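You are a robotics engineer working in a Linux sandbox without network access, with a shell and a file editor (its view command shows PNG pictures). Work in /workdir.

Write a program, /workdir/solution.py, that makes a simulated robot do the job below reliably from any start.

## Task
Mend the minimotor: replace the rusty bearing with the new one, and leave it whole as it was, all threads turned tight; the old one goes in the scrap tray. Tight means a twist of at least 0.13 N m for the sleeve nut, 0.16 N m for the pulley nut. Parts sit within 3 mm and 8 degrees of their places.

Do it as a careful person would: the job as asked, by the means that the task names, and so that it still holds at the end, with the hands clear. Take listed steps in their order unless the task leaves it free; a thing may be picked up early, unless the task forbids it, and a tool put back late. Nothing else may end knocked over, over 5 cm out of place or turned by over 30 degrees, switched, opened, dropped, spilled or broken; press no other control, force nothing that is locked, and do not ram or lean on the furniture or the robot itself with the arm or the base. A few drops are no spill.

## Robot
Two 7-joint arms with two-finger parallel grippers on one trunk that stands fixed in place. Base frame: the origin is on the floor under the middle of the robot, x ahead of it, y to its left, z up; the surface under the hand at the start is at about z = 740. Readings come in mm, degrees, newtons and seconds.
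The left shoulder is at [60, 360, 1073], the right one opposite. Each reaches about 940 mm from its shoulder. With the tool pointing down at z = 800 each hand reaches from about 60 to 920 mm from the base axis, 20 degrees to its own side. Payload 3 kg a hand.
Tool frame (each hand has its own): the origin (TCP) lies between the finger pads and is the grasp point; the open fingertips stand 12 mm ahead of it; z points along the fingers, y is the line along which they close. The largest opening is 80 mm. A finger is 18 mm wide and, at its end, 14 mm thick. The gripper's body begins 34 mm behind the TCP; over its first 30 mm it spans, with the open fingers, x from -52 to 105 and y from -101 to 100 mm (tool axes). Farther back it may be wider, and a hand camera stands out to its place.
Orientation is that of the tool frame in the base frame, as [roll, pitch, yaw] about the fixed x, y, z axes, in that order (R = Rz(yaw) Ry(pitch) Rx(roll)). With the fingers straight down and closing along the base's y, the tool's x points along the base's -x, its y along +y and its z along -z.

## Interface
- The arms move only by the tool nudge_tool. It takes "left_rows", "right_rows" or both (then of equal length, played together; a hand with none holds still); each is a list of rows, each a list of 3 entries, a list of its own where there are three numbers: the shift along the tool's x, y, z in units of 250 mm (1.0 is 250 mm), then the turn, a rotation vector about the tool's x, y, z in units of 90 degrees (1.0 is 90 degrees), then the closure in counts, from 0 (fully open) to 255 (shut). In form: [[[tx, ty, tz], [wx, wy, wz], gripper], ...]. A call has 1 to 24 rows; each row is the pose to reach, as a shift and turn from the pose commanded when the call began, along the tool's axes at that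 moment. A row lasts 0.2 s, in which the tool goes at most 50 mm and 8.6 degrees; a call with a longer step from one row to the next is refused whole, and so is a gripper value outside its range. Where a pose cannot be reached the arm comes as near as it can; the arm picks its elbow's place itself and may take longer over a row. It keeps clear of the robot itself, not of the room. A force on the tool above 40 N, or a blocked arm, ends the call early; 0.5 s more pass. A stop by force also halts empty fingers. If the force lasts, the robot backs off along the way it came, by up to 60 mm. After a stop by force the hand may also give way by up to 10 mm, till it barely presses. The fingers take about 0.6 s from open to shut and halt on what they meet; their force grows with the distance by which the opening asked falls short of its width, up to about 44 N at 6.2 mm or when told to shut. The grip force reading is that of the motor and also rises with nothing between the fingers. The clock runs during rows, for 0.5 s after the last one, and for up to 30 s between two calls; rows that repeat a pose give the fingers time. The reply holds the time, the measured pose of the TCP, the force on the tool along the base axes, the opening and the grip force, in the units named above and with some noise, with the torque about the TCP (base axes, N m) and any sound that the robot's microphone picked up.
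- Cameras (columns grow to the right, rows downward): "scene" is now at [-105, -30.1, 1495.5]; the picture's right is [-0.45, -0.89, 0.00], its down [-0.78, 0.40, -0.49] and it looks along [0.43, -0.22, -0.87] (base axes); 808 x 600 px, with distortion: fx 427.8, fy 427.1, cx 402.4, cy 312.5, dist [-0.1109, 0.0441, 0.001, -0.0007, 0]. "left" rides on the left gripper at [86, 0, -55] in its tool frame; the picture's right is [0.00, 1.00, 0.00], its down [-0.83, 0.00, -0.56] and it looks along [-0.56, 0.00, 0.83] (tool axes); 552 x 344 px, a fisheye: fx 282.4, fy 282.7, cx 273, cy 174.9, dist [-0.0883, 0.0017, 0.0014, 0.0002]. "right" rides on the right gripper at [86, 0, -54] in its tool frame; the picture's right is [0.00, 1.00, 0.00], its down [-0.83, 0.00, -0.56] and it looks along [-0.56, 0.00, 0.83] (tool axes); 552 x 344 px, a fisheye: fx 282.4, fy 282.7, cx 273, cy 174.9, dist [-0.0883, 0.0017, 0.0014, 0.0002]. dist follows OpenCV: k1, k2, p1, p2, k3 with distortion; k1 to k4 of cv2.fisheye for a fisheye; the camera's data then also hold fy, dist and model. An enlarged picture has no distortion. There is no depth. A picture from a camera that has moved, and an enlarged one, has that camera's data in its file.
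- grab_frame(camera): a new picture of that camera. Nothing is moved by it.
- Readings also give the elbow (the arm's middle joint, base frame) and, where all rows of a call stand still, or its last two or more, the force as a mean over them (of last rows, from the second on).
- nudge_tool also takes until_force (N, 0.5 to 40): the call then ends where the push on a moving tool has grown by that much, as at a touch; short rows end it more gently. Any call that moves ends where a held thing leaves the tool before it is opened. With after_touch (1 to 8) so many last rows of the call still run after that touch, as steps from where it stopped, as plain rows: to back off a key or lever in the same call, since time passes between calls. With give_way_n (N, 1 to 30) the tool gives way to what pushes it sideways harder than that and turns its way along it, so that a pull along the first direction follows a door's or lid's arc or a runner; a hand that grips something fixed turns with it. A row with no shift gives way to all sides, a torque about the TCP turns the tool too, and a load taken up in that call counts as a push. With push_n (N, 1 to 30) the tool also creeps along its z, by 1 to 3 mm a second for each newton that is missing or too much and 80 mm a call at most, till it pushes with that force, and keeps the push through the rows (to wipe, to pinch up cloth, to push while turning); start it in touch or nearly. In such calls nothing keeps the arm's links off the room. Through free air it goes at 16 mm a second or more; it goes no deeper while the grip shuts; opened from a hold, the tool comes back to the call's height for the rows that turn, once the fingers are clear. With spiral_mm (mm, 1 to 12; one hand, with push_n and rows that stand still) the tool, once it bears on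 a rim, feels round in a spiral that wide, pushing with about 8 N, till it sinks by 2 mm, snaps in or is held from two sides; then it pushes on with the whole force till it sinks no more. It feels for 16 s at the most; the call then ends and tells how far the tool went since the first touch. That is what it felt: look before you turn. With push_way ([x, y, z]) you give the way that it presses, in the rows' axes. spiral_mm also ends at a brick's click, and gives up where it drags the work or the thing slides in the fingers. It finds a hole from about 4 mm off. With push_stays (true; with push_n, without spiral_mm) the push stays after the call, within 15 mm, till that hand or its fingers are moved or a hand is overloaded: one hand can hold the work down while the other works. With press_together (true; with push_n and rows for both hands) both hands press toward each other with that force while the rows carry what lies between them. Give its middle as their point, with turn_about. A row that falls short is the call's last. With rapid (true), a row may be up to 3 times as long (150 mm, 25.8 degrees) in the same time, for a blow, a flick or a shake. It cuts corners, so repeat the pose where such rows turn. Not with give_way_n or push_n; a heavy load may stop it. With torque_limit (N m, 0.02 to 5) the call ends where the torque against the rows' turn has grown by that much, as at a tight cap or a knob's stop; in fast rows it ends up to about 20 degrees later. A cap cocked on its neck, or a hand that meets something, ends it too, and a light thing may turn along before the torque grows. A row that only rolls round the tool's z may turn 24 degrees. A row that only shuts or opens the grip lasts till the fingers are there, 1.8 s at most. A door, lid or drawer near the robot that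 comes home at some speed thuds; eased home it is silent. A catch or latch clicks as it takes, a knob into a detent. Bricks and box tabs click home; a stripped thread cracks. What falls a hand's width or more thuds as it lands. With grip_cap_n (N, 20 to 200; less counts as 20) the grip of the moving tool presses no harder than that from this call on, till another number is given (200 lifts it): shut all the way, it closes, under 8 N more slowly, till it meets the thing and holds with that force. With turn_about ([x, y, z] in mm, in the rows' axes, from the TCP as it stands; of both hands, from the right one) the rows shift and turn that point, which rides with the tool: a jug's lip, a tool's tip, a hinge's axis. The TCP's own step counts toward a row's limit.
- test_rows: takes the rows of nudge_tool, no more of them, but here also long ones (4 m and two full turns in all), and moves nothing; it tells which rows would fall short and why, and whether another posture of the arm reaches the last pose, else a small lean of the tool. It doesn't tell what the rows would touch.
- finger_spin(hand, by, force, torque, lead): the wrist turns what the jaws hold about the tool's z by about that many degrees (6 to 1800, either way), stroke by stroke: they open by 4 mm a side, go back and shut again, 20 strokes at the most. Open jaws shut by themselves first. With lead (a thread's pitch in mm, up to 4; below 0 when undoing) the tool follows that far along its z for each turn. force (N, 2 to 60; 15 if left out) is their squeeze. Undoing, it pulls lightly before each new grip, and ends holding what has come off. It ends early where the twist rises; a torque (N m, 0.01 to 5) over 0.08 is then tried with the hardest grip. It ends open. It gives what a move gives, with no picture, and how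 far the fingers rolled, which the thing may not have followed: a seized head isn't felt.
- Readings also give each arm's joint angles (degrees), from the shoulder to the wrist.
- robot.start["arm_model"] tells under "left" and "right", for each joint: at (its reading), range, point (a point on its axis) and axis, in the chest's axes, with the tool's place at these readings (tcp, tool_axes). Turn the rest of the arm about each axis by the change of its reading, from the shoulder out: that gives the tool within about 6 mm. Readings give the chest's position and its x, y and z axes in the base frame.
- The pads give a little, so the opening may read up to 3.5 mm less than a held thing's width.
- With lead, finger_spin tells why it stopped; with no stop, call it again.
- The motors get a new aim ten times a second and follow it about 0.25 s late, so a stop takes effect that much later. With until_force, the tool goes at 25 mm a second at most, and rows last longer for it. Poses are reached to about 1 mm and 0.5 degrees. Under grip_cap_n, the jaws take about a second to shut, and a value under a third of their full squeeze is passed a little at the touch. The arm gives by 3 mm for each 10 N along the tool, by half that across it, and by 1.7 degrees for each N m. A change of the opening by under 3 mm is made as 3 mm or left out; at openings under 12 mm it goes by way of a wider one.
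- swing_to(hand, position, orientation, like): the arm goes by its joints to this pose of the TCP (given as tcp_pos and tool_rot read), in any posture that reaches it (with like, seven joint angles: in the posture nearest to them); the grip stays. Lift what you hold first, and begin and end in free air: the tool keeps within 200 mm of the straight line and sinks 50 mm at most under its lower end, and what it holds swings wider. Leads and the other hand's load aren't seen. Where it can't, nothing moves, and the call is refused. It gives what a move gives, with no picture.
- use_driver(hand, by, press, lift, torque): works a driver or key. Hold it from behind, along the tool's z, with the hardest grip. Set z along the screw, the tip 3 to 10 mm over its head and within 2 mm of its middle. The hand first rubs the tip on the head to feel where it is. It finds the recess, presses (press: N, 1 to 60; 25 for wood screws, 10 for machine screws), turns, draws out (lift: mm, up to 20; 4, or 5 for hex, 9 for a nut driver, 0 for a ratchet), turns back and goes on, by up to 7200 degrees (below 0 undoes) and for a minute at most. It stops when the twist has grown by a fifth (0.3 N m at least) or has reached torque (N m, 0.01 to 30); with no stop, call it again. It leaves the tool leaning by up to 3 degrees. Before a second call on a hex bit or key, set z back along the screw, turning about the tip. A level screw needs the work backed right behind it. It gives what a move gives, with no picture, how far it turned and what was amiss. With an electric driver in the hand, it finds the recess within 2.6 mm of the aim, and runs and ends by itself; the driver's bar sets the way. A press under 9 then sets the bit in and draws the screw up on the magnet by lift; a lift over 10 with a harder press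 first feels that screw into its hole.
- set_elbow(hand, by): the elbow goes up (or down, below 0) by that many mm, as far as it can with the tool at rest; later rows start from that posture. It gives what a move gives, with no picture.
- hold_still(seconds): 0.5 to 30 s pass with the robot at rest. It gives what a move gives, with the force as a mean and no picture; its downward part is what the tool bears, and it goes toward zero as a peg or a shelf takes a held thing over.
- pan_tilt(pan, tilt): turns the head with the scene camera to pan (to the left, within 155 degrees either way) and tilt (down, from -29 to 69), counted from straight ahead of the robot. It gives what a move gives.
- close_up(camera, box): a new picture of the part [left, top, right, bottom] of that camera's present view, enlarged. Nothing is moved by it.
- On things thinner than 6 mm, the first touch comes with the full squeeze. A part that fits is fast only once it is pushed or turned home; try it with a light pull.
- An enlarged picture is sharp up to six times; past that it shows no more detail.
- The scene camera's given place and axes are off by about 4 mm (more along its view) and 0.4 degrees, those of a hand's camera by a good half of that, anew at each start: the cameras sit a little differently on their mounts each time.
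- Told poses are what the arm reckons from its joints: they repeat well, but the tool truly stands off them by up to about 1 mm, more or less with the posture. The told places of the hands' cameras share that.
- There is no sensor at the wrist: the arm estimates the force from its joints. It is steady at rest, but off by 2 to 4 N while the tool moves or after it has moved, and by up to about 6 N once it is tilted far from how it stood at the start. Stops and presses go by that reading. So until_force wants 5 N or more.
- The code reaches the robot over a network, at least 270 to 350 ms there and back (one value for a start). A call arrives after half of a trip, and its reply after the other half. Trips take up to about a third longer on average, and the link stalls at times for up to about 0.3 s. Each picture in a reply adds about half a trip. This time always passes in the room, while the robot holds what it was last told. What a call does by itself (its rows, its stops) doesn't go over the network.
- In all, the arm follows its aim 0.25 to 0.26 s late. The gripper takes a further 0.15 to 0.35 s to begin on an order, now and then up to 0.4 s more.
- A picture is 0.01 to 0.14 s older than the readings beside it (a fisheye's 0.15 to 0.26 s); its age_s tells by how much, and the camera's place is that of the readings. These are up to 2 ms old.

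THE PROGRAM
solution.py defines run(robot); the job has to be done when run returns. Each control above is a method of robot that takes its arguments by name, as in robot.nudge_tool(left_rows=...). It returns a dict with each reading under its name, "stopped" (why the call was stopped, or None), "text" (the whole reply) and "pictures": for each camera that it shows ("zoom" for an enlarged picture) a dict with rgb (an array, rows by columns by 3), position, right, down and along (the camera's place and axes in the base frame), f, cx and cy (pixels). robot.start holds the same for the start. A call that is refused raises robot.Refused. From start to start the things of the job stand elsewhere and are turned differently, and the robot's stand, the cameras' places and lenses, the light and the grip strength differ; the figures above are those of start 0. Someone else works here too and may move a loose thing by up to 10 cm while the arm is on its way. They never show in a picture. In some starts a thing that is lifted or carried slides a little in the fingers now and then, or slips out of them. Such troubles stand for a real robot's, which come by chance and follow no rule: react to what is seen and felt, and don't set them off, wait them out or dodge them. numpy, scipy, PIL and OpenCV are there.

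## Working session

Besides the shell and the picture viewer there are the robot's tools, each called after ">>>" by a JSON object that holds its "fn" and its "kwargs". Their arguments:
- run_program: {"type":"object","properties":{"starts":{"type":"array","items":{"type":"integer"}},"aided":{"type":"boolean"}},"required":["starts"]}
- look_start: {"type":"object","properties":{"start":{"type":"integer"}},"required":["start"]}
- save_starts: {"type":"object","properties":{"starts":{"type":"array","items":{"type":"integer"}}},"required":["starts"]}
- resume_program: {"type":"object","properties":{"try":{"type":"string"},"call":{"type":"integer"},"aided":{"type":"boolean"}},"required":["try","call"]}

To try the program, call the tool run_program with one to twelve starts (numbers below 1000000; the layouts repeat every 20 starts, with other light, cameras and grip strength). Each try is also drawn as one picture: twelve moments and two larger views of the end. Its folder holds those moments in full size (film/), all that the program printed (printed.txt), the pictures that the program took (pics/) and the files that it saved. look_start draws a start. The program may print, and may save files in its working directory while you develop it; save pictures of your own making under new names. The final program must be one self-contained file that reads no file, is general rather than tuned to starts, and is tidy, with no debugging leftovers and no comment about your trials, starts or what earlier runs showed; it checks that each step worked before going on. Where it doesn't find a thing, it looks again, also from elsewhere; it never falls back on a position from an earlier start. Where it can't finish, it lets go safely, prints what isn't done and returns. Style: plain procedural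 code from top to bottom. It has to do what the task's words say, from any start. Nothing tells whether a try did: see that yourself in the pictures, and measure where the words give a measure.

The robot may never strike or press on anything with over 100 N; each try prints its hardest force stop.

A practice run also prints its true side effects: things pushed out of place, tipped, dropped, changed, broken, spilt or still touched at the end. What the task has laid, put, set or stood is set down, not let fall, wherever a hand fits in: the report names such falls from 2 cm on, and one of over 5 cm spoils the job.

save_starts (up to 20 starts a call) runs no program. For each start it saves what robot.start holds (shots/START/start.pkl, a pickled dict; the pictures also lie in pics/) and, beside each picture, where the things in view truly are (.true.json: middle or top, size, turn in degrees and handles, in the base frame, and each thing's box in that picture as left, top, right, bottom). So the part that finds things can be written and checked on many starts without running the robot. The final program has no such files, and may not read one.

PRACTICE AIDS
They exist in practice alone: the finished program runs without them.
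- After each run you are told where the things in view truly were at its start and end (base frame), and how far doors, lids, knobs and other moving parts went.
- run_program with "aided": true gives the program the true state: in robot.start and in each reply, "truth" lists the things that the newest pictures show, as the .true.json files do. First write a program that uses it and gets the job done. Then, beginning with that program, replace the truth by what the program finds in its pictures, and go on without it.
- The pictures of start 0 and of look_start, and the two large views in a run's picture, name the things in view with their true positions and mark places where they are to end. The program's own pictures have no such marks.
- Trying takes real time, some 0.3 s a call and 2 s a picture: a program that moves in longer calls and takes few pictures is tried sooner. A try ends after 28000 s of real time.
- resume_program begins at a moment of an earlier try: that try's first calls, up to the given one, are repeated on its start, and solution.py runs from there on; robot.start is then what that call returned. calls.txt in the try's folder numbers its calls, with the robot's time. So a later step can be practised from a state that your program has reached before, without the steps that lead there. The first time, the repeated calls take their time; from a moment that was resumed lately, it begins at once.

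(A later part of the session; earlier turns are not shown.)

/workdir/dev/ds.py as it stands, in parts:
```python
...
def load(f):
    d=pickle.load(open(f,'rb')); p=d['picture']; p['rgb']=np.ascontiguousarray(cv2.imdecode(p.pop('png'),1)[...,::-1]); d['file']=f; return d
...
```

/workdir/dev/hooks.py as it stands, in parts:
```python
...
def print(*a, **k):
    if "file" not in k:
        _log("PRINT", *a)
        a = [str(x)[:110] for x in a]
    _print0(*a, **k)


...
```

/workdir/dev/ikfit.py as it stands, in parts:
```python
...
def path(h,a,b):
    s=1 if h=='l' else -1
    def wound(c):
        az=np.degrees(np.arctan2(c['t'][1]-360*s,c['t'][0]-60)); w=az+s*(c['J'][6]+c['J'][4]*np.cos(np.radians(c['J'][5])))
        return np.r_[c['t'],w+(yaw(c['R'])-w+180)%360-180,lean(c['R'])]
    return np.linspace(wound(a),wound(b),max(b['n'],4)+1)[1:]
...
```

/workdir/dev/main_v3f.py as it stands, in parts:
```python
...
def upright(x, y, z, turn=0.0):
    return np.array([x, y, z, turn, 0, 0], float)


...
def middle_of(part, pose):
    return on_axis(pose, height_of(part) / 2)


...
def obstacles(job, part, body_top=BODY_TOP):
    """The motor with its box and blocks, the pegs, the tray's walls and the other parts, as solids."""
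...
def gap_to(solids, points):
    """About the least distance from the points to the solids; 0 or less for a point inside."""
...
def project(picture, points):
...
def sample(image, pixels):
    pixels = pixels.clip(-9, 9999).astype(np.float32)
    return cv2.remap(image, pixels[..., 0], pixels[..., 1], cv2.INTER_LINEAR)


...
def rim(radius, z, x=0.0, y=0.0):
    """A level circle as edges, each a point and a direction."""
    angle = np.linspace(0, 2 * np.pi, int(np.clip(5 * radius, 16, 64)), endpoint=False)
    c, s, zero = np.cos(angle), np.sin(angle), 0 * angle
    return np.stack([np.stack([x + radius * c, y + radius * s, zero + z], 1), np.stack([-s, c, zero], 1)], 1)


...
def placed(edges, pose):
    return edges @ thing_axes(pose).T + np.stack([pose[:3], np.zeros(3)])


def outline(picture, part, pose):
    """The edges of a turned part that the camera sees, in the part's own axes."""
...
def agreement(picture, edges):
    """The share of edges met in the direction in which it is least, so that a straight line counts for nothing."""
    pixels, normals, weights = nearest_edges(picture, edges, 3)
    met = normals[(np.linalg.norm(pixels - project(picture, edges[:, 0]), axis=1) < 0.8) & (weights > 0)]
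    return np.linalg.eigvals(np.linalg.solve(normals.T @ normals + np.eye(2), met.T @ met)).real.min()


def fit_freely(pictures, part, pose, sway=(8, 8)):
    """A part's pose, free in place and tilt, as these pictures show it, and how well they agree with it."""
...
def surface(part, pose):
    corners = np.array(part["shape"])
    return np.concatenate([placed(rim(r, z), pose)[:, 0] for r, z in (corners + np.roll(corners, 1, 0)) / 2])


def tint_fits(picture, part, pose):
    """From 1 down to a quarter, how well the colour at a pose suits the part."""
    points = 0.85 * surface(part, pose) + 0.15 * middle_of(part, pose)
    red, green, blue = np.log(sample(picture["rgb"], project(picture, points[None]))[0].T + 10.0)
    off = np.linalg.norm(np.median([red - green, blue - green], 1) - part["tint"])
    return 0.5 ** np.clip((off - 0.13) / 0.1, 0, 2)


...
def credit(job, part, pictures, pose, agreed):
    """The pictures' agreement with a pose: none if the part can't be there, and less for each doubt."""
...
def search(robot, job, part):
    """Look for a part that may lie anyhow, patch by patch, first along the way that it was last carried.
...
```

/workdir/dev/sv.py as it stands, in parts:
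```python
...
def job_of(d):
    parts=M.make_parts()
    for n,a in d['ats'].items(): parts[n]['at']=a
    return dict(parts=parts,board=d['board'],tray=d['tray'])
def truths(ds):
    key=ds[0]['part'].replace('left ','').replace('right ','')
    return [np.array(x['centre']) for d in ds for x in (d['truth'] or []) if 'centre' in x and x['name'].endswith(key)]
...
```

View /workdir/view/a.png

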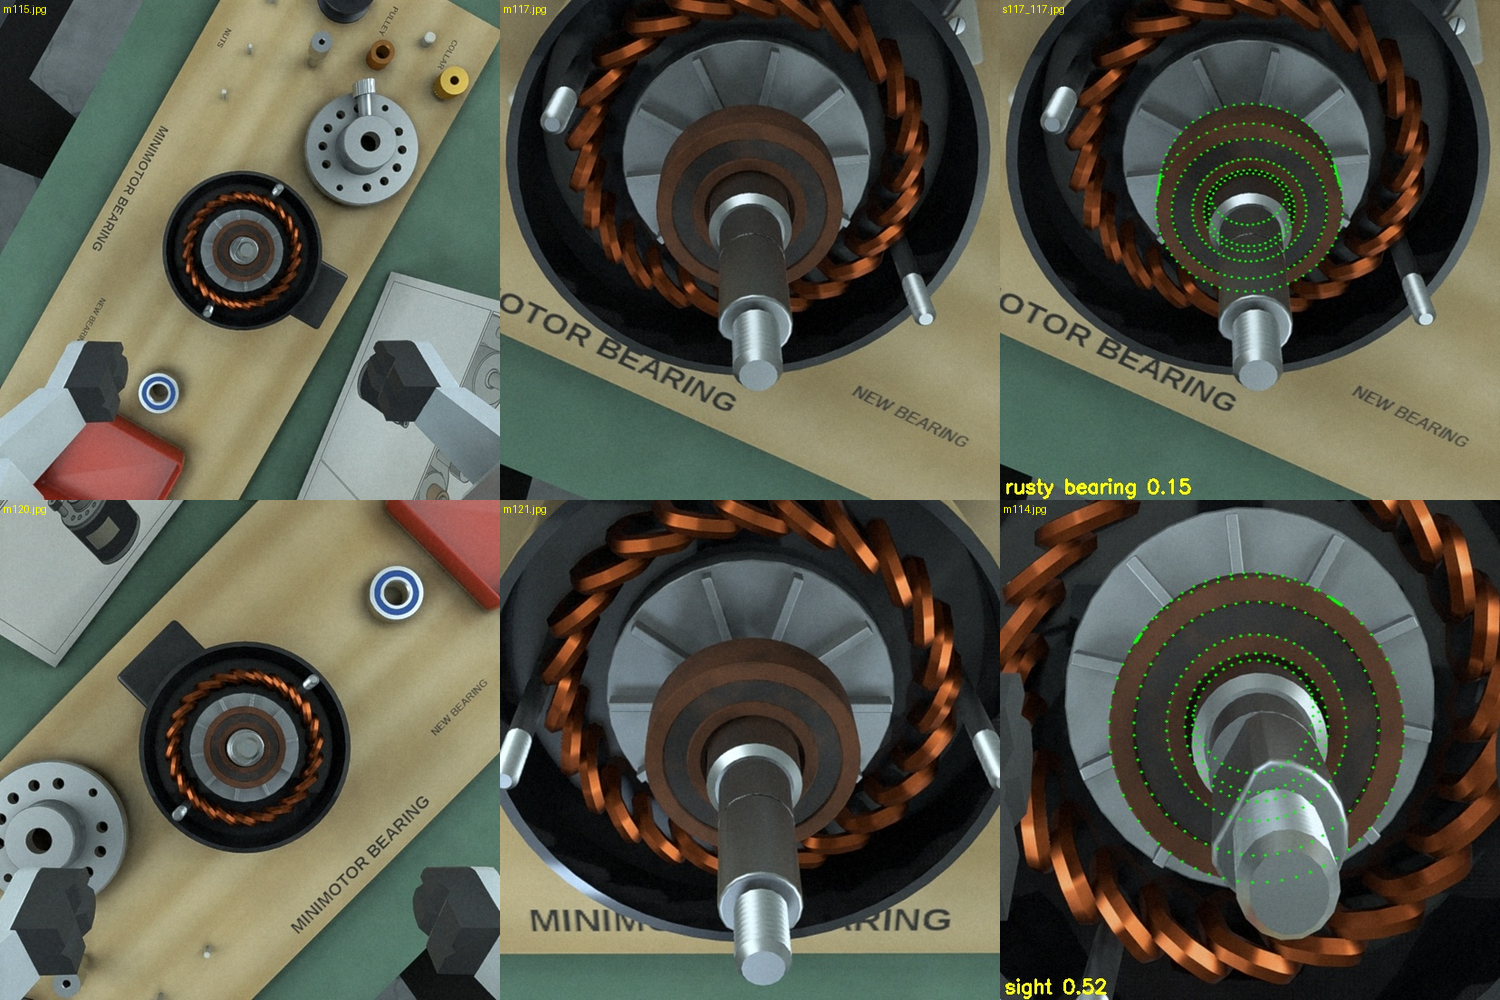

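```bash
cd /workdir && cat > /tmp/c218.py <<'E'
import sys; sys.path.insert(0,'/workdir/dev')
from sv import *
for a,b in (('m115','m117'),('m120','m121'),('m125','m127')):
    ds=[load(f'/workdir/runs/039_start218/{x}.pkl') for x in (a,b)]
    job=job_of(ds[0]); part=job['parts']['rusty bearing']; pics=[d['picture'] for d in ds]
    pose,ag=M.fit_freely(pics,part,M.upright(504,-4.5,866),(0.01,0.01))
    print(pose.round(1),ag,[M.agreement(p,M.placed(M.outline(p,part,pose),pose)) for p in pics],[M.tint_fits(p,part,pose) for p in pics],M.credit(job,part,pics,pose,ag))
    points = np.concatenate([M.surface(part, pose)] + [M.placed(M.rim(r, z), pose)[:, 0] for r, z in part["shape"]])
    print(' gap',M.gap_to(M.obstacles(job,part),points))
    for p in pics:
        pts = 0.85 * M.surface(part, pose) + 0.15 * M.middle_of(part, pose)
        red, green, blue = np.log(M.sample(p["rgb"], M.project(p, pts[None]))[0].T + 10.0)
        print('  tint',np.median([red - green, blue - green], 1))
E
python3 /tmp/c218.py
```

```text
[504.   -4.6 866.   -0.    0.   28.2] 0.26509435025994266 [np.float64(0.17244343304532264), np.float64(0.3577452674745638)] [np.float64(0.48120053776816873), np.float64(0.5882525874187712)] 0.15594243745050926
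 gap 1.5455719678884847
  tint [ 0.04 -0.07]
  tint [ 0.06 -0.08]
[504.5  -4.5 867.4  -0.    0.   45.7] 0.28647753925073616 [np.float64(0.16862141274781803), np.float64(0.4043336657537364)] [np.float64(0.523329176586264), np.float64(0.5320416413371407)] 0.1524179801891868
 gap 1.3294035152276011
  tint [ 0.05 -0.07]
  tint [ 0.05 -0.07]
[504.   -4.8 865.3  -0.    0.  -75.2] 0.35660611834669054 [np.float64(0.2516497047472382), np.float64(0.4615625319461535)] [np.float64(0.6327646342223123), np.float64(0.42622567356164004)] 0.22564774003708227
 gap 1.7747119861704066
  tint [ 0.09 -0.07]
  tint [ 0.02 -0.07]
```

```bash
cd /workdir && for s in 203 206 209 213 218 210; do echo "=== $s"; grep -nE "FORCED DROP|OUTCOME FAIL|stopped|thud" runs/039_start$s/log.txt | cut -c1-170 | head -30; done
```

```text
=== 203
108:  65  159.1       FORCED DROP pulley nut at [ 13.84  35.11 204.56]
140:  81  188.2 OUTCOME FAIL pulley nut from call 40 there is no room for the hand at the pulley nut
166:  94  214.9       FORCED DROP pulley at [-11.98  93.61 214.64]
167:  95  219.0       . l 16r  [419.5, 374.6, 971.4] [-179.8, 0.1, -179.8] F [-0.9, -2.0, 0.7] M [0.15, -0.35, -0.02] w 37.6 g 0.1 j7 -5.2 J [-8, -25, 6, 160, 4, 44, -5] 
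259: 149  310.1       . l 12r {'until_force': 6} [420.3, 375.0, 785.7] [-179.9, -0.1, -175.7] F [-0.8, -2.6, 2.0] M [0.22, -0.17, 0.05] w 27.6 g 39.9 j7 4.3 J [-6, 12, 2,
303: 171  348.9       . l 12r {'until_force': 6} [479.3, 334.3, 773.8] [-180.0, -0.5, 90.4] F [-0.6, 0.1, 1.3] M [0.08, -0.26, 0.16] w 23.0 g 39.5 j7 -88.2 J [8, 19, -3, 
364: 205  458.0       FORCED DROP left sleeve nut at [-31.26 205.    47.27]
410: 232  500.1       . l 12r {'until_force': 6} [425.0, 299.0, 792.6] [180.0, 0.0, 150.4] F [0.0, -2.4, 0.9] M [0.24, -0.12, 0.27] w 18.6 g 40.0 j7 -16.8 J [5, 11, 4, 16
463: 261  601.1       FORCED DROP right sleeve nut at [-35.95 145.17 222.15]
464: 262  604.2       . l 11r  [419.2, 239.5, 978.3] [-179.5, 0.0, 150.2] F [-1.1, -2.7, -0.1] M [0.29, -0.2, 0.05] w 28.8 g 0.0 j7 -15.6 J [9, -22, 10, 156, 6, 46, -16] 
512: 290  645.3       . l 12r {'until_force': 6} [420.4, 238.8, 792.0] [-179.8, -0.2, 150.1] F [-0.1, -1.4, 2.4] M [0.04, 0.0, 0.19] w 18.8 g 39.9 j7 -4.9 J [9, 12, 8, 15
551: 307  676.5       FORCED DROP end shield at [ 54.59 150.19 123.54]
552: 308  679.4       . l 10r  [510.3, 243.8, 804.7] [-179.8, -42.2, -119.8] F [-1.3, -1.9, -0.6] M [0.14, -0.25, 0.14] w 59.8 g 0.0 j7 29.3 J [-4, 26, 7, 128, 42, 56, 29
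601: 336  734.3       . l 12r {'until_force': 6} [509.0, 244.5, 788.9] [180.0, -42.1, -119.8] F [-1.0, -3.3, -2.3] M [-0.03, -0.41, 0.12] w 49.8 g 40.4 j7 28.9 J [-6, 29,
647: 356  769.5     FORCED DROP rusty bearing at [  -4.66 -202.07  151.57]
648: 357  772.0     . r 8r  [450.5, -107.5, 838.4] [-179.9, -41.5, 179.7] F [-1.5, -1.5, 0.5] M [0.21, 0.11, 0.18] w 49.6 g 0.1 j7 24.3 J [4, 31, 23, 116, 7, 73, 24] E [2
977: 622 1034.3     FORCED DROP new bearing at [  0.92  -0.01 180.35]
1122: 715 1193.4       . r 17r {'until_force': 6} [456.3, 94.8, 883.7] [-179.9, -42.8, 120.8] F [-1.5, -0.5, 0.5] M [-0.06, 0.06, 0.2] w 38.8 g 40.6 j7 55.0 J [30, 26, 11
1125: 716 1197.2       . r 24r {'until_force': 26} [455.6, 94.9, 881.4] [180.0, -43.0, 121.1] F [-3.4, -1.8, -0.3] M [0.0, 0.1, 0.18] w 38.8 g 39.4 j7 54.4 J [30, 26, 12,
1170: 735 1232.6     FORCED DROP end shield at [  0.09  -0.42 226.17]
1224: 762 1302.4       . l 13r {'until_force': 6} [455.0, 94.4, 887.3] [179.7, -42.2, -118.1] F [1.8, 0.6, -2.4] M [-0.18, 0.01, 0.09] w 49.6 g 40.3 j7 43.2 J [5, 12, 18,
1259: 776 1325.8     FORCED DROP right sleeve nut at [-35.34 144.07 222.68]
1260: 777 1329.2     . l 10r  [419.4, 237.9, 979.8] [179.7, 0.1, 150.1] F [-1.3, -1.1, 1.3] M [0.16, -0.16, 0.08] w 28.8 g 0.0 j7 -15.3 J [8, -22, 12, 156, 6, 46, -15] E 
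1319: 808 1377.9       . l 11r {'until_force': 6} [456.5, 48.7, 909.4] [-179.9, 0.0, 150.9] F [1.3, -2.6, 2.7] M [0.26, -0.08, 0.14] w 18.8 g 40.2 j7 13.0 J [12, 8, 26, 1
1342: 829 1462.2       . l 6r {'torque_limit': 0.17} [456.6, 48.8, 905.0] [180.0, 0.1, 140.3] F [-0.6, -2.7, 1.7] M [0.24, -0.29, 0.07] w 18.6 g 40.4 j7 2.2 J [16, 8, 22,
1347: 834 1469.6       . l 6r {'torque_limit': 0.17} [456.6, 49.0, 905.0] [180.0, 0.0, 149.2] F [-1.5, -3.0, 1.9] M [0.27, -0.29, 0.08] w 18.8 g 40.1 j7 10.9 J [17, 8, 21
1352: 839 1477.2       . l 6r {'torque_limit': 0.17} [456.8, 48.5, 904.4] [-180.0, 0.0, 142.2] F [0.9, -1.7, 2.7] M [0.28, 0.04, -0.05] w 18.6 g 40.2 j7 4.1 J [17, 8, 21,
1384: 853 1499.5     FORCED DROP left sleeve nut at [-30.31 204.5  126.47]
1440: 882 1547.9       . l 11r {'until_force': 6} [455.9, 138.7, 908.9] [-180.0, -0.3, 151.1] F [0.0, -1.8, 0.6] M [0.12, 0.06, 0.21] w 18.6 g 40.6 j7 0.4 J [10, 0, 19, 1
1463: 903 1633.0       . l 6r {'torque_limit': 0.17} [455.7, 139.7, 904.5] [180.0, 0.2, 148.2] F [-0.3, -5.0, 1.3] M [0.41, -0.04, 0.08] w 18.6 g 40.2 j7 -2.5 J [14, 1, 1
=== 206
109:  66  157.5       FORCED DROP pulley nut at [ 49.78 125.11 204.21]
110:  67  162.9       . l 15r  [653.9, 396.7, 959.0] [-179.7, -0.3, -149.9] F [0.7, 0.2, 0.3] M [0.07, 0.02, -0.03] w 37.1 g 0.0 j7 25.4 J [-1, 15, -3, 116, 2, 49, 25] E 
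197: 115  240.6       FORCED DROP pulley at [-33.75 280.17 177.76]
198: 116  243.5       . l 10r  [519.3, 425.7, 800.6] [179.7, 0.3, -179.7] F [0.8, 0.4, 0.5] M [-0.01, 0.05, 0.04] w 37.4 g 0.0 j7 -9.4 J [-4, 18, -3, 144, 2, 18, -9] E [2
243: 142  284.2       . l 12r {'until_force': 6} [519.7, 425.6, 784.9] [-179.8, 0.3, -179.6] F [0.8, -0.2, -0.7] M [0.02, -0.05, -0.09] w 27.7 g 37.3 j7 -7.4 J [-9, 21, 1
279: 158  309.2       FORCED DROP collar at [ 17.19 166.06 204.27]
280: 159  312.9       . l 14r  [580.3, 385.5, 961.8] [-179.8, 0.2, 89.9] F [1.3, -0.6, 0.4] M [0.16, 0.17, -0.22] w 33.9 g 0.1 j7 -92.9 J [-6, 4, 3, 131, 0, 45, -93] E [1
380: 216  455.7       FORCED DROP left sleeve nut at [ -6.66  81.23 223.11]
381: 217  458.5       . l 10r  [524.5, 350.4, 980.7] [-180.0, 0.0, 150.2] F [0.9, 0.5, -1.7] M [0.04, 0.02, -0.19] w 28.9 g 0.1 j7 -28.7 J [0, -7, 1, 141, 0, 46, -29] E [
561: 327  684.3       FORCED DROP right sleeve nut at [-35.05 144.96  52.22]
703: 399  799.1     FORCED DROP rusty bearing at [-22.14 -30.09 204.34]
774: 452  887.3         . r 18r {'until_force': 6} [527.5, 106.3, 885.7] [-179.9, -0.1, -75.0] F [0.3, 1.1, 0.4] M [-0.17, 0.08, 0.1] w 0.0 g 28.9 j7 -42.8 J [13, 38, 36,
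1374: 927 1642.5 OUTCOME FAIL rusty bearing from call 387 the hand doesn't get at the rusty bearing
1407: 945 1676.0     FORCED DROP new bearing at [   9.06 -128.19  165.8 ]
1408: 946 1678.9     . r 10r  [563.6, 17.1, 961.3] [179.9, -41.9, 120.3] F [-1.2, 0.1, -2.3] M [0.12, -0.01, -0.06] w 49.9 g 0.0 j7 65.8 J [0, 27, 30, 107, 35, 57, 66] E 
1454: 971 1725.4       . r 16r {'until_force': 6} [554.8, 146.5, 883.3] [-179.6, -42.7, 119.9] F [-0.7, -0.3, -0.1] M [0.14, 0.06, 0.01] w 38.6 g 36.8 j7 73.5 J [14, 45, 
1457: 972 1729.3       . r 24r {'until_force': 26} [554.6, 146.5, 882.2] [180.0, -42.7, 120.2] F [-0.9, -0.7, -0.6] M [0.19, 0.0, -0.02] w 38.6 g 37.2 j7 73.1 J [14, 45, 
1519: 998 1778.9       . l 13r {'until_force': 6} [555.0, 146.9, 885.9] [-180.0, -42.0, -119.8] F [-0.6, -0.7, -1.6] M [0.03, -0.43, 0.14] w 49.9 g 36.8 j7 44.2 J [1, 23,
1555:1013 1804.0     FORCED DROP right sleeve nut at [  0.2  -44.01 223.07]
1587:1031 1837.0       . l 6r {'until_force': 6} [555.0, 101.3, 910.2] [-180.0, -0.1, 149.7] F [0.3, -0.9, 1.1] M [0.03, 0.08, -0.04] w 18.7 g 36.5 j7 1.0 J [15, 15, 13, 
1623:1050 1874.3       . l 11r {'until_force': 6} [554.3, 101.0, 909.6] [-179.9, 0.2, 150.5] F [0.3, 0.1, 1.4] M [0.07, -0.02, -0.01] w 18.7 g 36.3 j7 1.4 J [15, 15, 12, 
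1646:1071 1956.8       . l 6r {'torque_limit': 0.17} [555.3, 100.9, 903.9] [180.0, 0.0, 143.6] F [0.5, 0.0, -0.2] M [0.06, 0.08, -0.26] w 18.7 g 36.8 j7 -4.9 J [15, 16, 1
1651:1076 1964.1       . l 6r {'torque_limit': 0.17} [555.1, 101.0, 904.0] [-180.0, 0.0, 138.5] F [0.3, -0.1, 0.7] M [0.02, -0.09, -0.26] w 18.7 g 37.3 j7 -9.8 J [14, 16,
1656:1081 1971.7       . l 6r {'torque_limit': 0.17} [555.1, 101.2, 904.9] [-180.0, 0.0, 138.6] F [0.6, 0.3, 0.1] M [0.21, 0.12, -0.25] w 18.7 g 37.1 j7 -9.8 J [14, 16, 1
1689:1096 1996.0     FORCED DROP left sleeve nut at [-23.59 169.97 222.18]
1690:1097 1998.9     . l 10r  [554.4, 192.4, 979.5] [179.9, -0.2, 150.5] F [-0.7, 0.0, 0.5] M [0.1, 0.1, -0.13] w 28.9 g 0.0 j7 -10.2 J [10, 2, 9, 130, -1, 48, -10] E [15
1848:1207 2189.1       . l 11r {'until_force': 6} [554.5, 190.9, 909.2] [-179.9, 0.1, 150.4] F [1.2, -0.6, 1.0] M [0.29, 0.06, -0.19] w 18.7 g 37.7 j7 -9.5 J [11, 10, 7, 
1871:1228 2271.3       . l 6r {'torque_limit': 0.17} [554.6, 191.2, 904.6] [-179.9, 0.0, 149.4] F [-0.4, -1.7, -0.6] M [0.22, -0.2, -0.25] w 18.7 g 36.7 j7 -9.8 J [9, 10,
1876:1233 2278.5       . l 6r {'torque_limit': 0.17} [555.0, 190.9, 904.3] [180.0, 0.0, 149.2] F [0.1, -0.8, 0.9] M [0.21, 0.08, -0.01] w 18.7 g 37.0 j7 -9.8 J [9, 11, 10
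1881:1238 2285.5       . l 6r {'torque_limit': 0.17} [555.0, 191.0, 904.2] [-180.0, -0.1, 149.7] F [0.0, -1.4, 0.3] M [0.2, -0.18, -0.24] w 18.7 g 36.9 j7 -9.3 J [9, 11, 
=== 209
154:  89  200.8       FORCED DROP pulley at [-35.26 279.9  139.37]
155:  90  203.7       . l 10r  [470.1, 476.7, 801.4] [180.0, -0.2, -179.8] F [-0.1, 0.0, -0.9] M [0.03, -0.15, -0.09] w 37.7 g 0.1 j7 -21.8 J [-5, 15, -9, 150, 9, 16, -22
236: 132  270.2       FORCED DROP collar at [ 15.38 147.62 204.6 ]
237: 133  273.9       . l 14r  [528.9, 436.1, 962.3] [179.9, -0.1, 90.0] F [0.1, -1.1, -0.4] M [0.2, 0.08, 0.02] w 33.8 g 0.0 j7 -98.1 J [6, -3, -15, 140, -2, 43, -98] E 
341: 194  425.3       FORCED DROP left sleeve nut at [-30.66 205.14 165.58]
342: 195  428.2       . l 10r  [473.8, 401.5, 808.2] [179.8, 0.0, 149.9] F [-0.7, -1.0, -0.1] M [0.1, -0.17, -0.04] w 28.9 g 0.0 j7 -39.7 J [3, 12, -8, 152, 6, 15, -40] E
450: 254  575.4       . l 6r {'until_force': 6} [504.1, 151.8, 909.2] [-179.9, 0.0, 150.0] F [0.0, -0.5, -1.0] M [0.02, 0.07, -0.04] w 18.7 g 44.5 j7 -3.6 J [12, 6, 13, 1
469: 267  604.0       FORCED DROP right sleeve nut at [  0.04 -43.61 222.56]
502: 285  639.0       . l 6r {'until_force': 6} [504.2, 151.8, 909.7] [180.0, 0.0, 150.3] F [-1.0, -0.3, 0.2] M [0.24, 0.14, 0.01] w 18.7 g 43.8 j7 -3.5 J [16, 5, 9, 139,
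511: 294  665.1       . l 6r {'until_force': 6} [503.7, 152.3, 909.5] [180.0, 0.0, 150.3] F [-0.1, -0.1, 0.0] M [0.16, 0.0, 0.02] w 18.7 g 43.7 j7 -3.3 J [14, 5, 12, 139,
539: 314  708.2       . l 12r {'until_force': 6} [469.4, 341.2, 795.4] [-179.8, 0.6, 150.0] F [0.8, -1.5, -0.5] M [0.21, 0.11, -0.08] w 18.2 g 44.1 j7 -28.9 J [2, 14, 0, 
631: 356  776.2     FORCED DROP rusty bearing at [ -0.32   1.54 204.19]
680: 391  817.0     . r 6r  [504.6, 197.8, 985.5] [-179.8, -50.0, 119.9] F [-1.3, -1.6, -3.2] M [0.57, 0.12, 0.03] w 26.8 g 0.1 j7 74.5 J [17, 35, 31, 96, 43, 51, 74] E [
753: 444  879.8     . r 5r {'until_force': 30} [505.2, 196.1, 896.3] [-179.9, -42.0, -60.2] F [0.6, 0.4, -2.9] M [-0.28, -0.07, -0.22] w 28.1 g 0.1 j7 -46.6 J [51, 59, 19
920: 559 1026.7     FORCED DROP new bearing at [ -0.48   1.54 212.4 ]
1101: 695 1172.4       . r 17r {'until_force': 6} [504.0, 197.2, 883.7] [179.9, -43.0, 119.8] F [0.9, -3.0, 0.0] M [0.4, 0.05, -0.09] w 38.7 g 43.7 j7 65.8 J [40, 40, 5, 
1104: 696 1176.5       . r 24r {'until_force': 26} [504.4, 196.9, 881.9] [179.5, -43.2, 120.2] F [0.3, -2.3, -1.9] M [0.38, 0.07, 0.01] w 38.7 g 43.9 j7 65.2 J [40, 40, 5
1148: 714 1207.4     FORCED DROP end shield at [ 54.37 150.05 141.62]
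1149: 715 1210.3     . l 10r  [558.6, 345.7, 976.1] [-179.9, -41.9, -120.2] F [0.3, -0.9, -2.7] M [-0.25, 0.13, -0.14] w 59.8 g 0.0 j7 36.2 J [-8, 14, -2, 116, 31, 82, 36
1186: 736 1256.6     . l 10r  [558.3, 347.0, 865.7] [180.0, -42.1, -120.4] F [-1.5, -1.0, -1.2] M [-0.26, -0.04, -0.05] w 0.0 g 33.8 j7 29.5 J [-8, 25, -1, 117, 34, 71, 3
1243: 766 1322.1       . l 12r {'until_force': 6} [506.0, 197.2, 886.8] [-179.9, -42.0, -119.7] F [-1.4, -0.8, -3.4] M [-0.13, -0.12, -0.08] w 49.7 g 44.2 j7 37.6 J [2, 1
1300: 790 1360.5       . l 11r {'until_force': 6} [504.7, 151.6, 909.5] [-179.9, 0.0, 150.7] F [0.1, -0.9, 0.1] M [0.1, -0.03, 0.03] w 18.7 g 44.0 j7 -2.9 J [12, 6, 12, 1
1323: 811 1443.0       . l 6r {'torque_limit': 0.17} [504.7, 152.0, 904.9] [-180.0, 0.0, 135.9] F [-0.2, -0.8, -1.0] M [0.14, 0.01, -0.03] w 18.7 g 44.1 j7 -17.3 J [11, 6
1328: 816 1450.2       . l 6r {'torque_limit': 0.17} [504.7, 151.5, 904.3] [-180.0, -0.1, 148.2] F [-0.5, -2.2, -0.9] M [0.14, -0.16, -0.12] w 18.7 g 43.6 j7 -4.9 J [12, 
1333: 821 1457.5       . l 6r {'torque_limit': 0.17} [504.6, 151.8, 904.3] [180.0, -0.1, 143.2] F [-1.0, -2.3, -1.0] M [0.18, -0.1, 0.02] w 18.7 g 43.1 j7 -9.9 J [12, 6, 
1380: 841 1486.9     FORCED DROP left sleeve nut at [  0.77  44.97 178.75]
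1451: 890 1566.6       . l 6r {'until_force': 6} [504.9, 241.3, 909.5] [-179.9, 0.1, 150.8] F [-0.1, -0.5, -0.1] M [0.15, 0.01, -0.01] w 18.7 g 44.6 j7 -14.0 J [-3, 1, 18
1487: 909 1604.3       . l 11r {'until_force': 6} [504.6, 241.4, 909.8] [179.8, 0.1, 150.8] F [-1.0, 0.1, -2.0] M [-0.13, -0.16, 0.05] w 18.7 g 43.9 j7 -13.8 J [3, 1, 12,
1510: 930 1687.9       . l 6r {'torque_limit': 0.17} [504.8, 241.6, 904.7] [179.9, 0.3, 143.1] F [0.0, -1.3, -1.8] M [0.09, -0.19, -0.17] w 18.7 g 44.0 j7 -21.7 J [7, 2, 
1515: 935 1695.1       . l 6r {'torque_limit': 0.17} [505.6, 241.6, 904.6] [-180.0, 0.2, 143.3] F [-1.0, -0.8, -1.3] M [0.13, -0.14, -0.03] w 18.7 g 43.7 j7 -21.6 J [7, 2
=== 213
109:  66  161.0       FORCED DROP pulley nut at [101.04 250.03 126.33]
110:  67  163.9       . l 10r  [554.3, 445.0, 787.2] [-179.7, 0.0, -150.0] F [2.1, -0.3, -0.3] M [0.19, 0.35, -0.03] w 37.4 g 0.0 j7 13.8 J [-2, 24, -7, 136, 9, 20, 14] E
190: 108  228.0       FORCED DROP pulley at [  0.99   0.19 214.63]
236: 135  278.9       . l 12r {'until_force': 6} [419.4, 475.7, 785.8] [179.8, 0.3, -178.8] F [1.4, -1.7, -1.6] M [0.26, 0.27, 0.19] w 27.6 g 41.4 j7 -23.5 J [-10, 14, -6
273: 152  307.5       FORCED DROP collar at [ 25.01 239.88 147.16]
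274: 153  310.4       . l 10r  [479.1, 436.2, 790.8] [-179.8, 0.1, 90.1] F [2.9, -0.3, -0.4] M [0.11, 0.52, 0.02] w 33.9 g 0.1 j7 -112.1 J [6, 17, -13, 150, 16, 14, -112]
373: 209  448.9       FORCED DROP left sleeve nut at [-30.13 205.18 223.31]
374: 210  452.5       . l 10r  [424.3, 401.0, 980.7] [-180.0, 0.0, 150.1] F [0.7, -0.2, 0.3] M [0.11, 0.17, -0.18] w 29.0 g 0.0 j7 -31.3 J [4, -25, -12, 158, -7, 46, -31]
481: 272  604.4       . l 12r {'until_force': 6} [418.8, 341.5, 793.3] [179.9, 0.1, 150.0] F [1.2, -1.0, -0.5] M [0.15, 0.18, 0.08] w 18.9 g 42.1 j7 -30.9 J [9, 10, -4, 1
574: 315  673.6     FORCED DROP rusty bearing at [  -5.98 -173.95  204.53]
575: 316  678.5     . r 20r  [445.8, -58.6, 962.0] [180.0, -42.3, -89.8] F [-0.2, 0.6, 3.3] M [-0.18, -0.31, 0.11] w 49.7 g 0.1 j7 -23.7 J [15, 20, 36, 113, -35, 89, -24]
781: 477  807.8       FORCED DROP new bearing at [  73.58 -102.44  150.3 ]
782: 478  812.0       . r 11r  [527.2, 93.9, 987.0] [179.9, -20.1, 164.9] F [-0.8, -1.0, 0.0] M [0.01, -0.18, -0.04] w 50.0 g 0.1 j7 51.0 J [32, 30, 9, 89, 13, 74, 51] E 
872: 525  895.3       . r 16r {'until_force': 6} [454.9, 196.4, 883.0] [180.0, -42.4, 119.4] F [-1.3, -2.5, -0.6] M [0.25, -0.16, 0.2] w 38.8 g 42.3 j7 65.5 J [38, 35, 11
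875: 526  899.5       . r 24r {'until_force': 26} [454.6, 196.4, 880.1] [179.7, -42.6, 119.9] F [0.7, -0.3, -0.2] M [0.01, 0.02, 0.34] w 38.8 g 41.2 j7 64.8 J [38, 35, 12
920: 545  933.0     FORCED DROP end shield at [ 21.26  57.38 222.97]
1113: 687 1290.0 OUTCOME FAIL end shield from call 534 there is no room for the hand at the end shield
=== 218
109:  66  158.4       FORCED DROP pulley nut at [ 71.74 178.7  203.56]
110:  67  163.8       . l 15r  [603.8, 244.7, 959.8] [-179.7, -0.1, -150.0] F [-1.6, -2.2, -0.1] M [0.31, -0.12, -0.12] w 37.0 g 0.0 j7 41.6 J [12, 9, 0, 124, 0, 46, 42] 
193: 111  237.9       FORCED DROP pulley at [-34.45 280.05  62.72]
276: 155  311.1       FORCED DROP collar at [ 25.13 240.25 109.74]
277: 156  314.0       . l 10r  [528.9, 234.5, 791.1] [179.8, 0.2, 89.8] F [-1.3, -0.5, 2.0] M [0.28, -0.23, -0.18] w 34.0 g 0.0 j7 -70.1 J [7, 22, 6, 139, -7, 19, -70] E 
377: 213  454.1       FORCED DROP left sleeve nut at [-30.37 205.35 108.11]
378: 214  457.0       . l 10r  [473.2, 200.1, 808.1] [-179.9, -0.3, 150.0] F [0.4, -2.1, 0.8] M [0.37, -0.1, -0.22] w 29.0 g 0.1 j7 -4.8 J [13, 15, 7, 147, -6, 18, -5] E 
476: 269  594.8       FORCED DROP right sleeve nut at [-10.4   11.67 222.77]
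751: 484  936.9 OUTCOME FAIL right sleeve nut from call 243 there is no room for the hand at the right sleeve nut
830: 520 1008.0     FORCED DROP rusty bearing at [ -0.36   1.81 204.48]
1227: 875 1436.4 OUTCOME FAIL rusty bearing from call 511 the rusty bearing isn't to be found
1260: 893 1481.4     FORCED DROP new bearing at [  -0.45 -160.09   88.41]
1309: 921 1533.3       . r 16r {'until_force': 6} [503.4, -3.8, 895.0] [179.8, -42.7, 120.1] F [1.2, -0.5, 1.5] M [-0.06, 0.19, 0.14] w 39.1 g 39.1 j7 58.1 J [-8, 26, 39,
1310: 922 1539.4       . r 3r {'push_n': 8, 'spiral_mm': 3, 'push_way': [-0.68, -0.0, 0.73]} [503.2, -3.8, 895.0] [179.6, -42.5, 119.8] F [2.0, 1.4, 0.7] M [-0.1, 0.1, 0.
1311: 922 1539.4          text: the right tool went since the first touch: [-0.2, 0.0, 0.2] | stopped in row 3 (right hand): it sank and bears again, or is held from two 
1312: 923 1547.1       . r 3r {'push_n': 8, 'spiral_mm': 3, 'push_way': [-0.68, -0.01, 0.74]} [503.6, -3.7, 894.9] [-179.6, -42.6, 119.3] F [0.9, 0.2, 0.4] M [0.06, 0.15,
1313: 923 1547.1          text: the right tool went since the first touch: [0.3, 0.1, 0.1] | stopped in row 3 (right hand): it sank and bears again, or is held from two s
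1323: 928 1554.7       . r 16r {'until_force': 6} [503.5, -3.6, 895.1] [-179.9, -43.0, 119.9] F [0.8, -0.6, 1.7] M [0.09, 0.11, 0.16] w 39.1 g 39.0 j7 57.8 J [-7, 26, 38,
1324: 929 1560.2       . r 3r {'push_n': 8, 'spiral_mm': 3, 'push_way': [-0.68, 0.0, 0.73]} [503.5, -4.1, 895.1] [179.6, -43.0, 119.7] F [0.9, -0.5, -0.1] M [0.22, 0.28, 
1325: 929 1560.2          text: the right tool went since the first touch: [0.0, -0.5, 0.1] | stopped in row 3 (right hand): it sank and bears again, or is held from two 
1326: 930 1565.0       . r 3r {'push_n': 8, 'spiral_mm': 3, 'push_way': [-0.68, -0.01, 0.73]} [503.7, -3.4, 895.0] [-179.9, -42.8, 119.3] F [-0.1, -1.5, 2.2] M [0.11, 0.2
1327: 930 1565.0          text: the right tool went since the first touch: [0.2, 0.7, 0.1] | stopped in row 3 (right hand): it sank and bears again, or is held from two s
1337: 935 1572.0       . r 17r {'until_force': 6} [503.8, -3.5, 902.0] [179.7, -43.2, 120.0] F [1.9, -0.3, -1.8] M [0.37, 0.39, 0.1] w 39.1 g 38.7 j7 57.5 J [-7, 25, 38, 
1338: 936 1578.3       . r 3r {'push_n': 8, 'spiral_mm': 3, 'push_way': [-0.68, -0.0, 0.73]} [503.7, -4.5, 895.2] [179.6, -43.5, 119.7] F [1.4, 0.0, -0.5] M [0.38, 0.24, 
1339: 936 1578.3          text: the right tool went since the first touch: [-0.3, -0.8, 0.1] | stopped in row 3 (right hand): it sank and bears again, or is held from two
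1340: 937 1582.8       . r 3r {'push_n': 8, 'spiral_mm': 3, 'push_way': [-0.69, -0.01, 0.73]} [504.2, -4.0, 895.2] [-179.9, -43.5, 119.4] F [-0.4, -1.6, 1.0] M [0.3, 0.18
1341: 937 1582.8          text: the right tool went since the first touch: [0.5, 0.6, 0.1] | stopped in row 3 (right hand): it sank and bears again, or is held from two s
1351: 942 1589.8       . r 17r {'until_force': 6} [504.0, -3.9, 902.6] [179.9, -44.0, 120.1] F [0.8, -0.6, -1.8] M [0.35, 0.08, -0.01] w 38.9 g 38.7 j7 56.8 J [-6, 25, 37
1352: 943 1596.7       . r 3r {'push_n': 8, 'spiral_mm': 3, 'push_way': [-0.69, -0.0, 0.72]} [503.7, -4.5, 895.0] [179.7, -44.0, 119.4] F [0.5, -0.5, 1.2] M [0.13, 0.02, 
1353: 943 1596.7          text: the right tool went since the first touch: [-0.5, -0.4, 0.1] | stopped in row 3 (right hand): it sank and bears again, or is held from two
=== 210
108:  65  153.1       FORCED DROP pulley nut at [ 27.94  71.51 204.34]
109:  66  158.4       . l 15r  [554.7, 445.4, 960.3] [-180.0, -0.3, -149.5] F [0.9, 0.0, 1.1] M [-0.13, 0.07, 0.14] w 37.1 g 0.1 j7 20.7 J [-14, 1, 4, 135, 0, 44, 21] E [
236: 135  272.6       FORCED DROP pulley at [-35.97 279.92  82.16]
319: 179  343.8       FORCED DROP collar at [ 23.69 240.03 185.05]
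320: 180  346.6       . l 10r  [479.3, 434.7, 790.3] [-180.0, 0.0, 90.1] F [0.6, 1.2, 1.1] M [-0.13, 0.1, 0.02] w 33.9 g 0.0 j7 -103.2 J [-6, 17, -3, 150, 4, 13, -103] E 
353: 199  375.5     . l 3r {'until_force': 15} [478.9, 435.4, 788.3] [179.9, -0.1, 90.2] F [1.0, 1.1, 1.0] M [-0.06, 0.09, 0.05] w 0.0 g 27.5 j7 -100.7 J [-9, 17, -1, 150
389: 220  407.8       . l 12r {'until_force': 6} [479.1, 434.8, 774.5] [-180.0, 0.0, 90.3] F [0.5, 0.9, -0.1] M [-0.15, 0.09, 0.11] w 22.8 g 37.0 j7 -100.7 J [-9, 20, -1,
444: 251  511.5       FORCED DROP left sleeve nut at [-30.55 204.8  107.89]
589: 334  701.8       FORCED DROP right sleeve nut at [-35.35 144.95 204.25]
590: 335  704.7       . l 10r  [421.4, 339.6, 808.7] [179.9, 0.1, 150.2] F [0.4, -0.5, 0.7] M [0.04, -0.01, 0.03] w 28.7 g 0.0 j7 -25.0 J [0, 7, 3, 162, -2, 11, -25] E [1
731: 406  814.9     FORCED DROP rusty bearing at [ -5.24 -94.74 204.33]
732: 407  819.7     . r 20r  [443.8, -62.9, 961.1] [179.9, -42.1, -90.0] F [0.4, -1.4, -4.0] M [-0.31, 0.08, -0.08] w 49.7 g 0.0 j7 -24.0 J [16, 19, 35, 114, -35, 88, -24
869: 518  951.0       . r 12r {'until_force': 6} [444.6, -63.9, 781.9] [179.8, -30.1, -89.7] F [-1.0, 0.3, -1.0] M [-0.18, 0.13, 0.13] w 38.8 g 36.9 j7 -19.2 J [28, 32, 1
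933: 553 1009.1     FORCED DROP new bearing at [ -50.65 -153.14  204.1 ]
934: 554 1012.4     . r 10r  [405.5, 40.2, 961.5] [-179.4, -41.9, -14.7] F [0.4, 0.5, -3.6] M [-0.38, -0.07, -0.16] w 50.0 g 0.1 j7 -58.8 J [30, 4, 28, 135, -65, 47, -59]
981: 580 1061.8       . r 17r {'until_force': 6} [455.0, 194.1, 883.7] [179.9, -43.3, 120.2] F [-1.7, -1.4, 2.1] M [-0.12, -0.19, 0.22] w 38.8 g 37.1 j7 65.8 J [33, 35, 1
984: 581 1065.8       . r 24r {'until_force': 26} [455.0, 194.1, 881.1] [179.7, -43.5, 120.5] F [-3.4, -2.3, 1.5] M [-0.04, -0.08, 0.29] w 38.8 g 36.6 j7 65.2 J [32, 36, 
1026: 599 1096.7     . l 3r {'until_force': 15} [510.4, 345.2, 802.3] [-179.3, -42.1, -120.5] F [1.9, 0.9, 0.5] M [-0.09, 0.16, 0.01] w 18.5 g 0.0 j7 24.5 J [-14, 27, 5, 
1166: 704 1383.8         . l 20r {'push_n': 8, 'push_way': [-0.0, 0.0, 1.0]} [457.7, 192.0, 948.5] [-179.9, 0.1, 179.9] F [-1.6, 1.6, 2.4] M [-0.25, 0.08, 0.14] w 0.0 g 0
1217: 743 1491.5         . l 18r {'until_force': 6} [537.2, 382.7, 801.4] [-179.9, 0.0, -179.9] F [0.9, 0.9, 0.3] M [-0.14, 0.12, -0.01] w 0.0 g 19.8 j7 -5.9 J [2, 20, -4
1270: 773 1560.5       . l 12r {'until_force': 6} [454.9, 194.0, 886.8] [179.8, -42.0, -104.2] F [1.9, 0.7, -0.1] M [-0.08, 0.19, -0.04] w 49.0 g 37.3 j7 39.1 J [10, 5, 0
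1305: 787 1583.1     FORCED DROP right sleeve nut at [-35.69 145.42 107.1 ]
1365: 819 1632.7       . l 11r {'until_force': 6} [456.2, 148.7, 912.1] [180.0, 0.5, 150.4] F [-0.6, 1.1, 1.1] M [-0.1, -0.06, 0.03] w 18.5 g 36.9 j7 -1.6 J [20, -1, 8, 1
1388: 840 1714.8       . l 6r {'torque_limit': 0.17} [456.8, 148.1, 904.2] [-180.0, 0.0, 141.1] F [0.6, 1.1, 0.2] M [-0.08, 0.0, 0.08] w 18.5 g 37.0 j7 -10.7 J [14, 0, 14
1393: 845 1721.5       . l 6r {'torque_limit': 0.17} [456.7, 148.2, 904.2] [-180.0, -0.1, 140.5] F [0.8, 1.7, 0.2] M [-0.23, 0.1, 0.14] w 18.9 g 36.2 j7 -11.3 J [14, 0, 1
1398: 850 1728.7       . l 6r {'torque_limit': 0.17} [456.8, 148.1, 904.2] [-180.0, -0.2, 140.3] F [0.9, 0.8, 0.0] M [-0.17, 0.03, 0.09] w 18.9 g 36.7 j7 -11.4 J [14, 0, 
1430: 864 1749.9     FORCED DROP left sleeve nut at [-30.94 204.93 184.22]
1431: 865 1752.7     . l 10r  [423.7, 398.7, 979.9] [179.8, 0.1, 150.2] F [0.5, 1.2, -0.2] M [-0.17, 0.05, -0.03] w 29.0 g 0.1 j7 -32.6 J [1, -25, -7, 159, -4, 46, -33] E
1532: 918 1839.0       . l 11r {'until_force': 6} [456.2, 238.5, 909.3] [179.9, -0.4, 150.5] F [0.2, -0.3, 0.1] M [0.01, 0.11, 0.2] w 18.9 g 36.9 j7 -12.9 J [12, -6, 6, 1
1555: 939 1921.0       . l 6r {'torque_limit': 0.17} [455.9, 238.7, 904.2] [180.0, 0.0, 149.5] F [0.3, 0.7, 0.1] M [-0.24, 0.06, 0.12] w 18.5 g 37.3 j7 -14.3 J [10, -5, 7
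```

```bash
cd /workdir && cat > /tmp/tint2.py <<'E'
import sys; sys.path.insert(0,'/workdir/dev')
from sv import *
rows=[]
for run in sorted(glob.glob('/workdir/runs/0[23][0-9]_*')):
    if not os.path.exists(run+'/log.txt'): continue
    first=second=None
    for l in open(run+'/log.txt'):
        m=re.search(r'view (m\d+) slant (\d+)',l)
        if m:
            if m[2]=='0': first=m[1]
            else: second=m[1]
        m=re.search(r'SIGHTING s\d+ rusty bearing credit ([\d.]+) pose \[([^\]]*)\]',l)
        if m and first and second:
            try: ds=[load(f'{run}/{x}.pkl') for x in (first,second)]
            except Exception: continue
            pose=np.array(m[2].split(),float); 
            if len(pose)!=6: continue
            job=job_of(ds[0]); part=job['parts']['rusty bearing']
            T=truths(ds); err=min([np.linalg.norm(c-M.middle_of(part,pose)) for c in T],default=99)
            out=[]
            for d in ds:
                p=d['picture']
                pts = 0.85 * M.surface(part, pose) + 0.15 * M.middle_of(part, pose)
                r,g,b=np.log(M.sample(p["rgb"], M.project(p, pts[None]))[0].T + 10.0)
                a=np.median([r-g,b-g],1)
                pts=np.concatenate([M.placed(M.rim(18.3,z),pose)[:,0] for z in (1,6,11)])
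                r,g,b=np.log(M.sample(p["rgb"], M.project(p, pts[None]))[0].T + 10.0)
                out.append((a,np.median([r-g,b-g],1)))
            ag=np.mean([M.agreement(d['picture'],M.placed(M.outline(d['picture'],part,pose),pose)) for d in ds])
            rows.append((err<4,float(m[1]),ag,out,run[-12:],second,pose[4]))
import pickle; pickle.dump(rows,open('/tmp/tint2.pkl','wb'))
print(len(rows),sum(r[0] for r in rows))
for r in rows:
    if r[0]: print(r[4],r[5],f'c{r[1]:.2f} a{r[2]:.2f} t{r[6]:.0f}',*[np.round(x,2) for o in r[3] for x in o])
E
timeout 500 python3 /tmp/tint2.py | tail -70
```

```text
328 42
s/030_start0 m068 c0.00 a0.25 t17 [ 0.19 -0.18] [ 0.33 -0.25] [ 0.29 -0.23] [ 0.33 -0.25]
s/030_start0 m080 c0.69 a0.30 t0 [ 0.18 -0.21] [ 0.33 -0.25] [ 0.24 -0.22] [ 0.33 -0.26]
s/030_start3 m092 c0.55 a0.55 t41 [ 0.31 -0.23] [ 0.36 -0.27] [ 0.34 -0.25] [ 0.37 -0.27]
s/030_start5 m061 c0.51 a0.38 t0 [ 0.14 -0.07] [ 0.32 -0.2 ] [ 0.09 -0.05] [ 0.31 -0.18]
s/030_start7 m135 c0.56 a0.35 t0 [ 0.22 -0.2 ] [ 0.35 -0.21] [ 0.25 -0.2 ] [ 0.36 -0.24]
s/030_start8 m106 c0.37 a0.31 t0 [ 0.16 -0.14] [ 0.35 -0.26] [ 0.16 -0.14] [ 0.34 -0.25]
s/030_start9 m058 c0.33 a0.10 t0 [ 0.25 -0.25] [ 0.34 -0.25] [ 0.29 -0.26] [ 0.37 -0.26]
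/031_start11 m156 c0.55 a0.35 t0 [ 0.21 -0.1 ] [ 0.28 -0.22] [ 0.24 -0.14] [ 0.27 -0.18]
/031_start11 m159 c0.49 a0.23 t0 [ 0.22 -0.09] [ 0.28 -0.21] [ 0.24 -0.14] [ 0.28 -0.17]
/031_start15 m074 c0.28 a0.68 t30 [ 0.3  -0.21] [ 0.37 -0.26] [ 0.33 -0.23] [ 0.37 -0.26]
/031_start15 m092 c0.09 a0.24 t15 [ 0.27 -0.22] [ 0.38 -0.28] [ 0.32 -0.25] [ 0.35 -0.29]
/031_start17 m088 c0.65 a0.36 t0 [ 0.22 -0.21] [ 0.35 -0.25] [ 0.27 -0.21] [ 0.36 -0.25]
/031_start18 m084 c0.75 a0.39 t0 [ 0.34 -0.31] [ 0.48 -0.35] [ 0.39 -0.31] [ 0.48 -0.35]
/031_start20 m124 c0.36 a0.22 t0 [ 0.07 -0.06] [ 0.28 -0.18] [ 0.23 -0.2 ] [ 0.3  -0.22]
036_start100 m095 c0.47 a0.21 t0 [ 0.33 -0.12] [ 0.39 -0.25] [ 0.36 -0.17] [ 0.38 -0.22]
036_start102 m069 c0.45 a0.14 t0 [ 0.31 -0.17] [ 0.36 -0.3 ] [ 0.32 -0.2 ] [ 0.36 -0.27]
036_start103 m063 c0.37 a0.21 t0 [ 0.25 -0.22] [ 0.37 -0.26] [ 0.3  -0.23] [ 0.39 -0.26]
036_start103 m069 c0.46 a0.14 t0 [ 0.25 -0.25] [ 0.39 -0.29] [ 0.29 -0.24] [ 0.4  -0.29]
036_start105 m061 c0.35 a0.06 t0 [ 0.31 -0.13] [ 0.31 -0.22] [ 0.28 -0.17] [ 0.32 -0.22]
036_start107 m063 c0.37 a0.12 t0 [ 0.31 -0.11] [ 0.35 -0.23] [ 0.33 -0.16] [ 0.35 -0.2 ]
036_start109 m072 c0.68 a0.42 t0 [ 0.19 -0.21] [ 0.33 -0.25] [ 0.24 -0.22] [ 0.35 -0.24]
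036_start109 m075 c0.55 a0.36 t0 [ 0.21 -0.22] [ 0.32 -0.25] [ 0.22 -0.23] [ 0.34 -0.27]
036_start110 m086 c0.23 a0.54 t28 [ 0.28 -0.21] [ 0.35 -0.26] [ 0.28 -0.2 ] [ 0.35 -0.26]
036_start113 m075 c0.46 a0.45 t0 [ 0.33 -0.17] [ 0.39 -0.3 ] [ 0.35 -0.22] [ 0.39 -0.27]
039_start203 m066 c0.42 a0.10 t0 [ 0.29 -0.14] [ 0.29 -0.23] [ 0.27 -0.16] [ 0.3  -0.21]
039_start203 m069 c0.32 a0.31 t0 [ 0.26 -0.14] [ 0.3  -0.24] [ 0.27 -0.16] [ 0.32 -0.22]
039_start204 m064 c0.19 a0.21 t0 [ 0.16 -0.13] [ 0.3  -0.23] [ 0.15 -0.14] [ 0.3  -0.21]
039_start204 m070 c0.27 a0.40 t14 [ 0.1  -0.09] [ 0.29 -0.21] [ 0.15 -0.13] [ 0.31 -0.24]
039_start205 m063 c0.45 a0.30 t0 [ 0.31 -0.17] [ 0.37 -0.29] [ 0.32 -0.21] [ 0.37 -0.26]
039_start206 m086 c0.41 a0.62 t12 [ 0.29 -0.18] [ 0.39 -0.27] [ 0.33 -0.21] [ 0.39 -0.29]
039_start207 m065 c0.26 a0.40 t19 [ 0.21 -0.23] [ 0.33 -0.28] [ 0.25 -0.24] [ 0.33 -0.28]
039_start207 m078 c0.15 a0.35 t14 [ 0.21 -0.23] [ 0.32 -0.26] [ 0.24 -0.22] [ 0.34 -0.29]
039_start207 m082 c0.18 a0.14 t19 [ 0.19 -0.23] [ 0.33 -0.29] [ 0.24 -0.24] [ 0.33 -0.28]
039_start209 m060 c0.46 a0.46 t0 [ 0.19 -0.15] [ 0.34 -0.25] [ 0.16 -0.14] [ 0.35 -0.27]
039_start209 m076 c0.45 a0.28 t0 [ 0.2  -0.16] [ 0.36 -0.27] [ 0.16 -0.14] [ 0.35 -0.26]
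039_start210 m081 c0.57 a0.28 t0 [ 0.21 -0.25] [ 0.33 -0.28] [ 0.24 -0.26] [ 0.33 -0.29]
039_start211 m066 c0.39 a0.38 t0 [ 0.25 -0.22] [ 0.38 -0.28] [ 0.29 -0.23] [ 0.38 -0.27]
039_start212 m107 c0.42 a0.41 t0 [ 0.21 -0.28] [ 0.36 -0.3 ] [ 0.27 -0.27] [ 0.36 -0.32]
039_start213 m057 c0.65 a0.48 t0 [ 0.21 -0.23] [ 0.35 -0.28] [ 0.25 -0.23] [ 0.36 -0.27]
039_start215 m062 c0.44 a0.26 t0 [ 0.3  -0.14] [ 0.35 -0.26] [ 0.32 -0.19] [ 0.35 -0.24]
039_start218 m117 c0.15 a0.26 t0 [ 0.04 -0.07] [ 0.23 -0.18] [ 0.06 -0.08] [ 0.26 -0.19]
039_start218 m121 c0.15 a0.28 t0 [ 0.05 -0.07] [ 0.26 -0.21] [ 0.06 -0.07] [ 0.26 -0.2 ]
```

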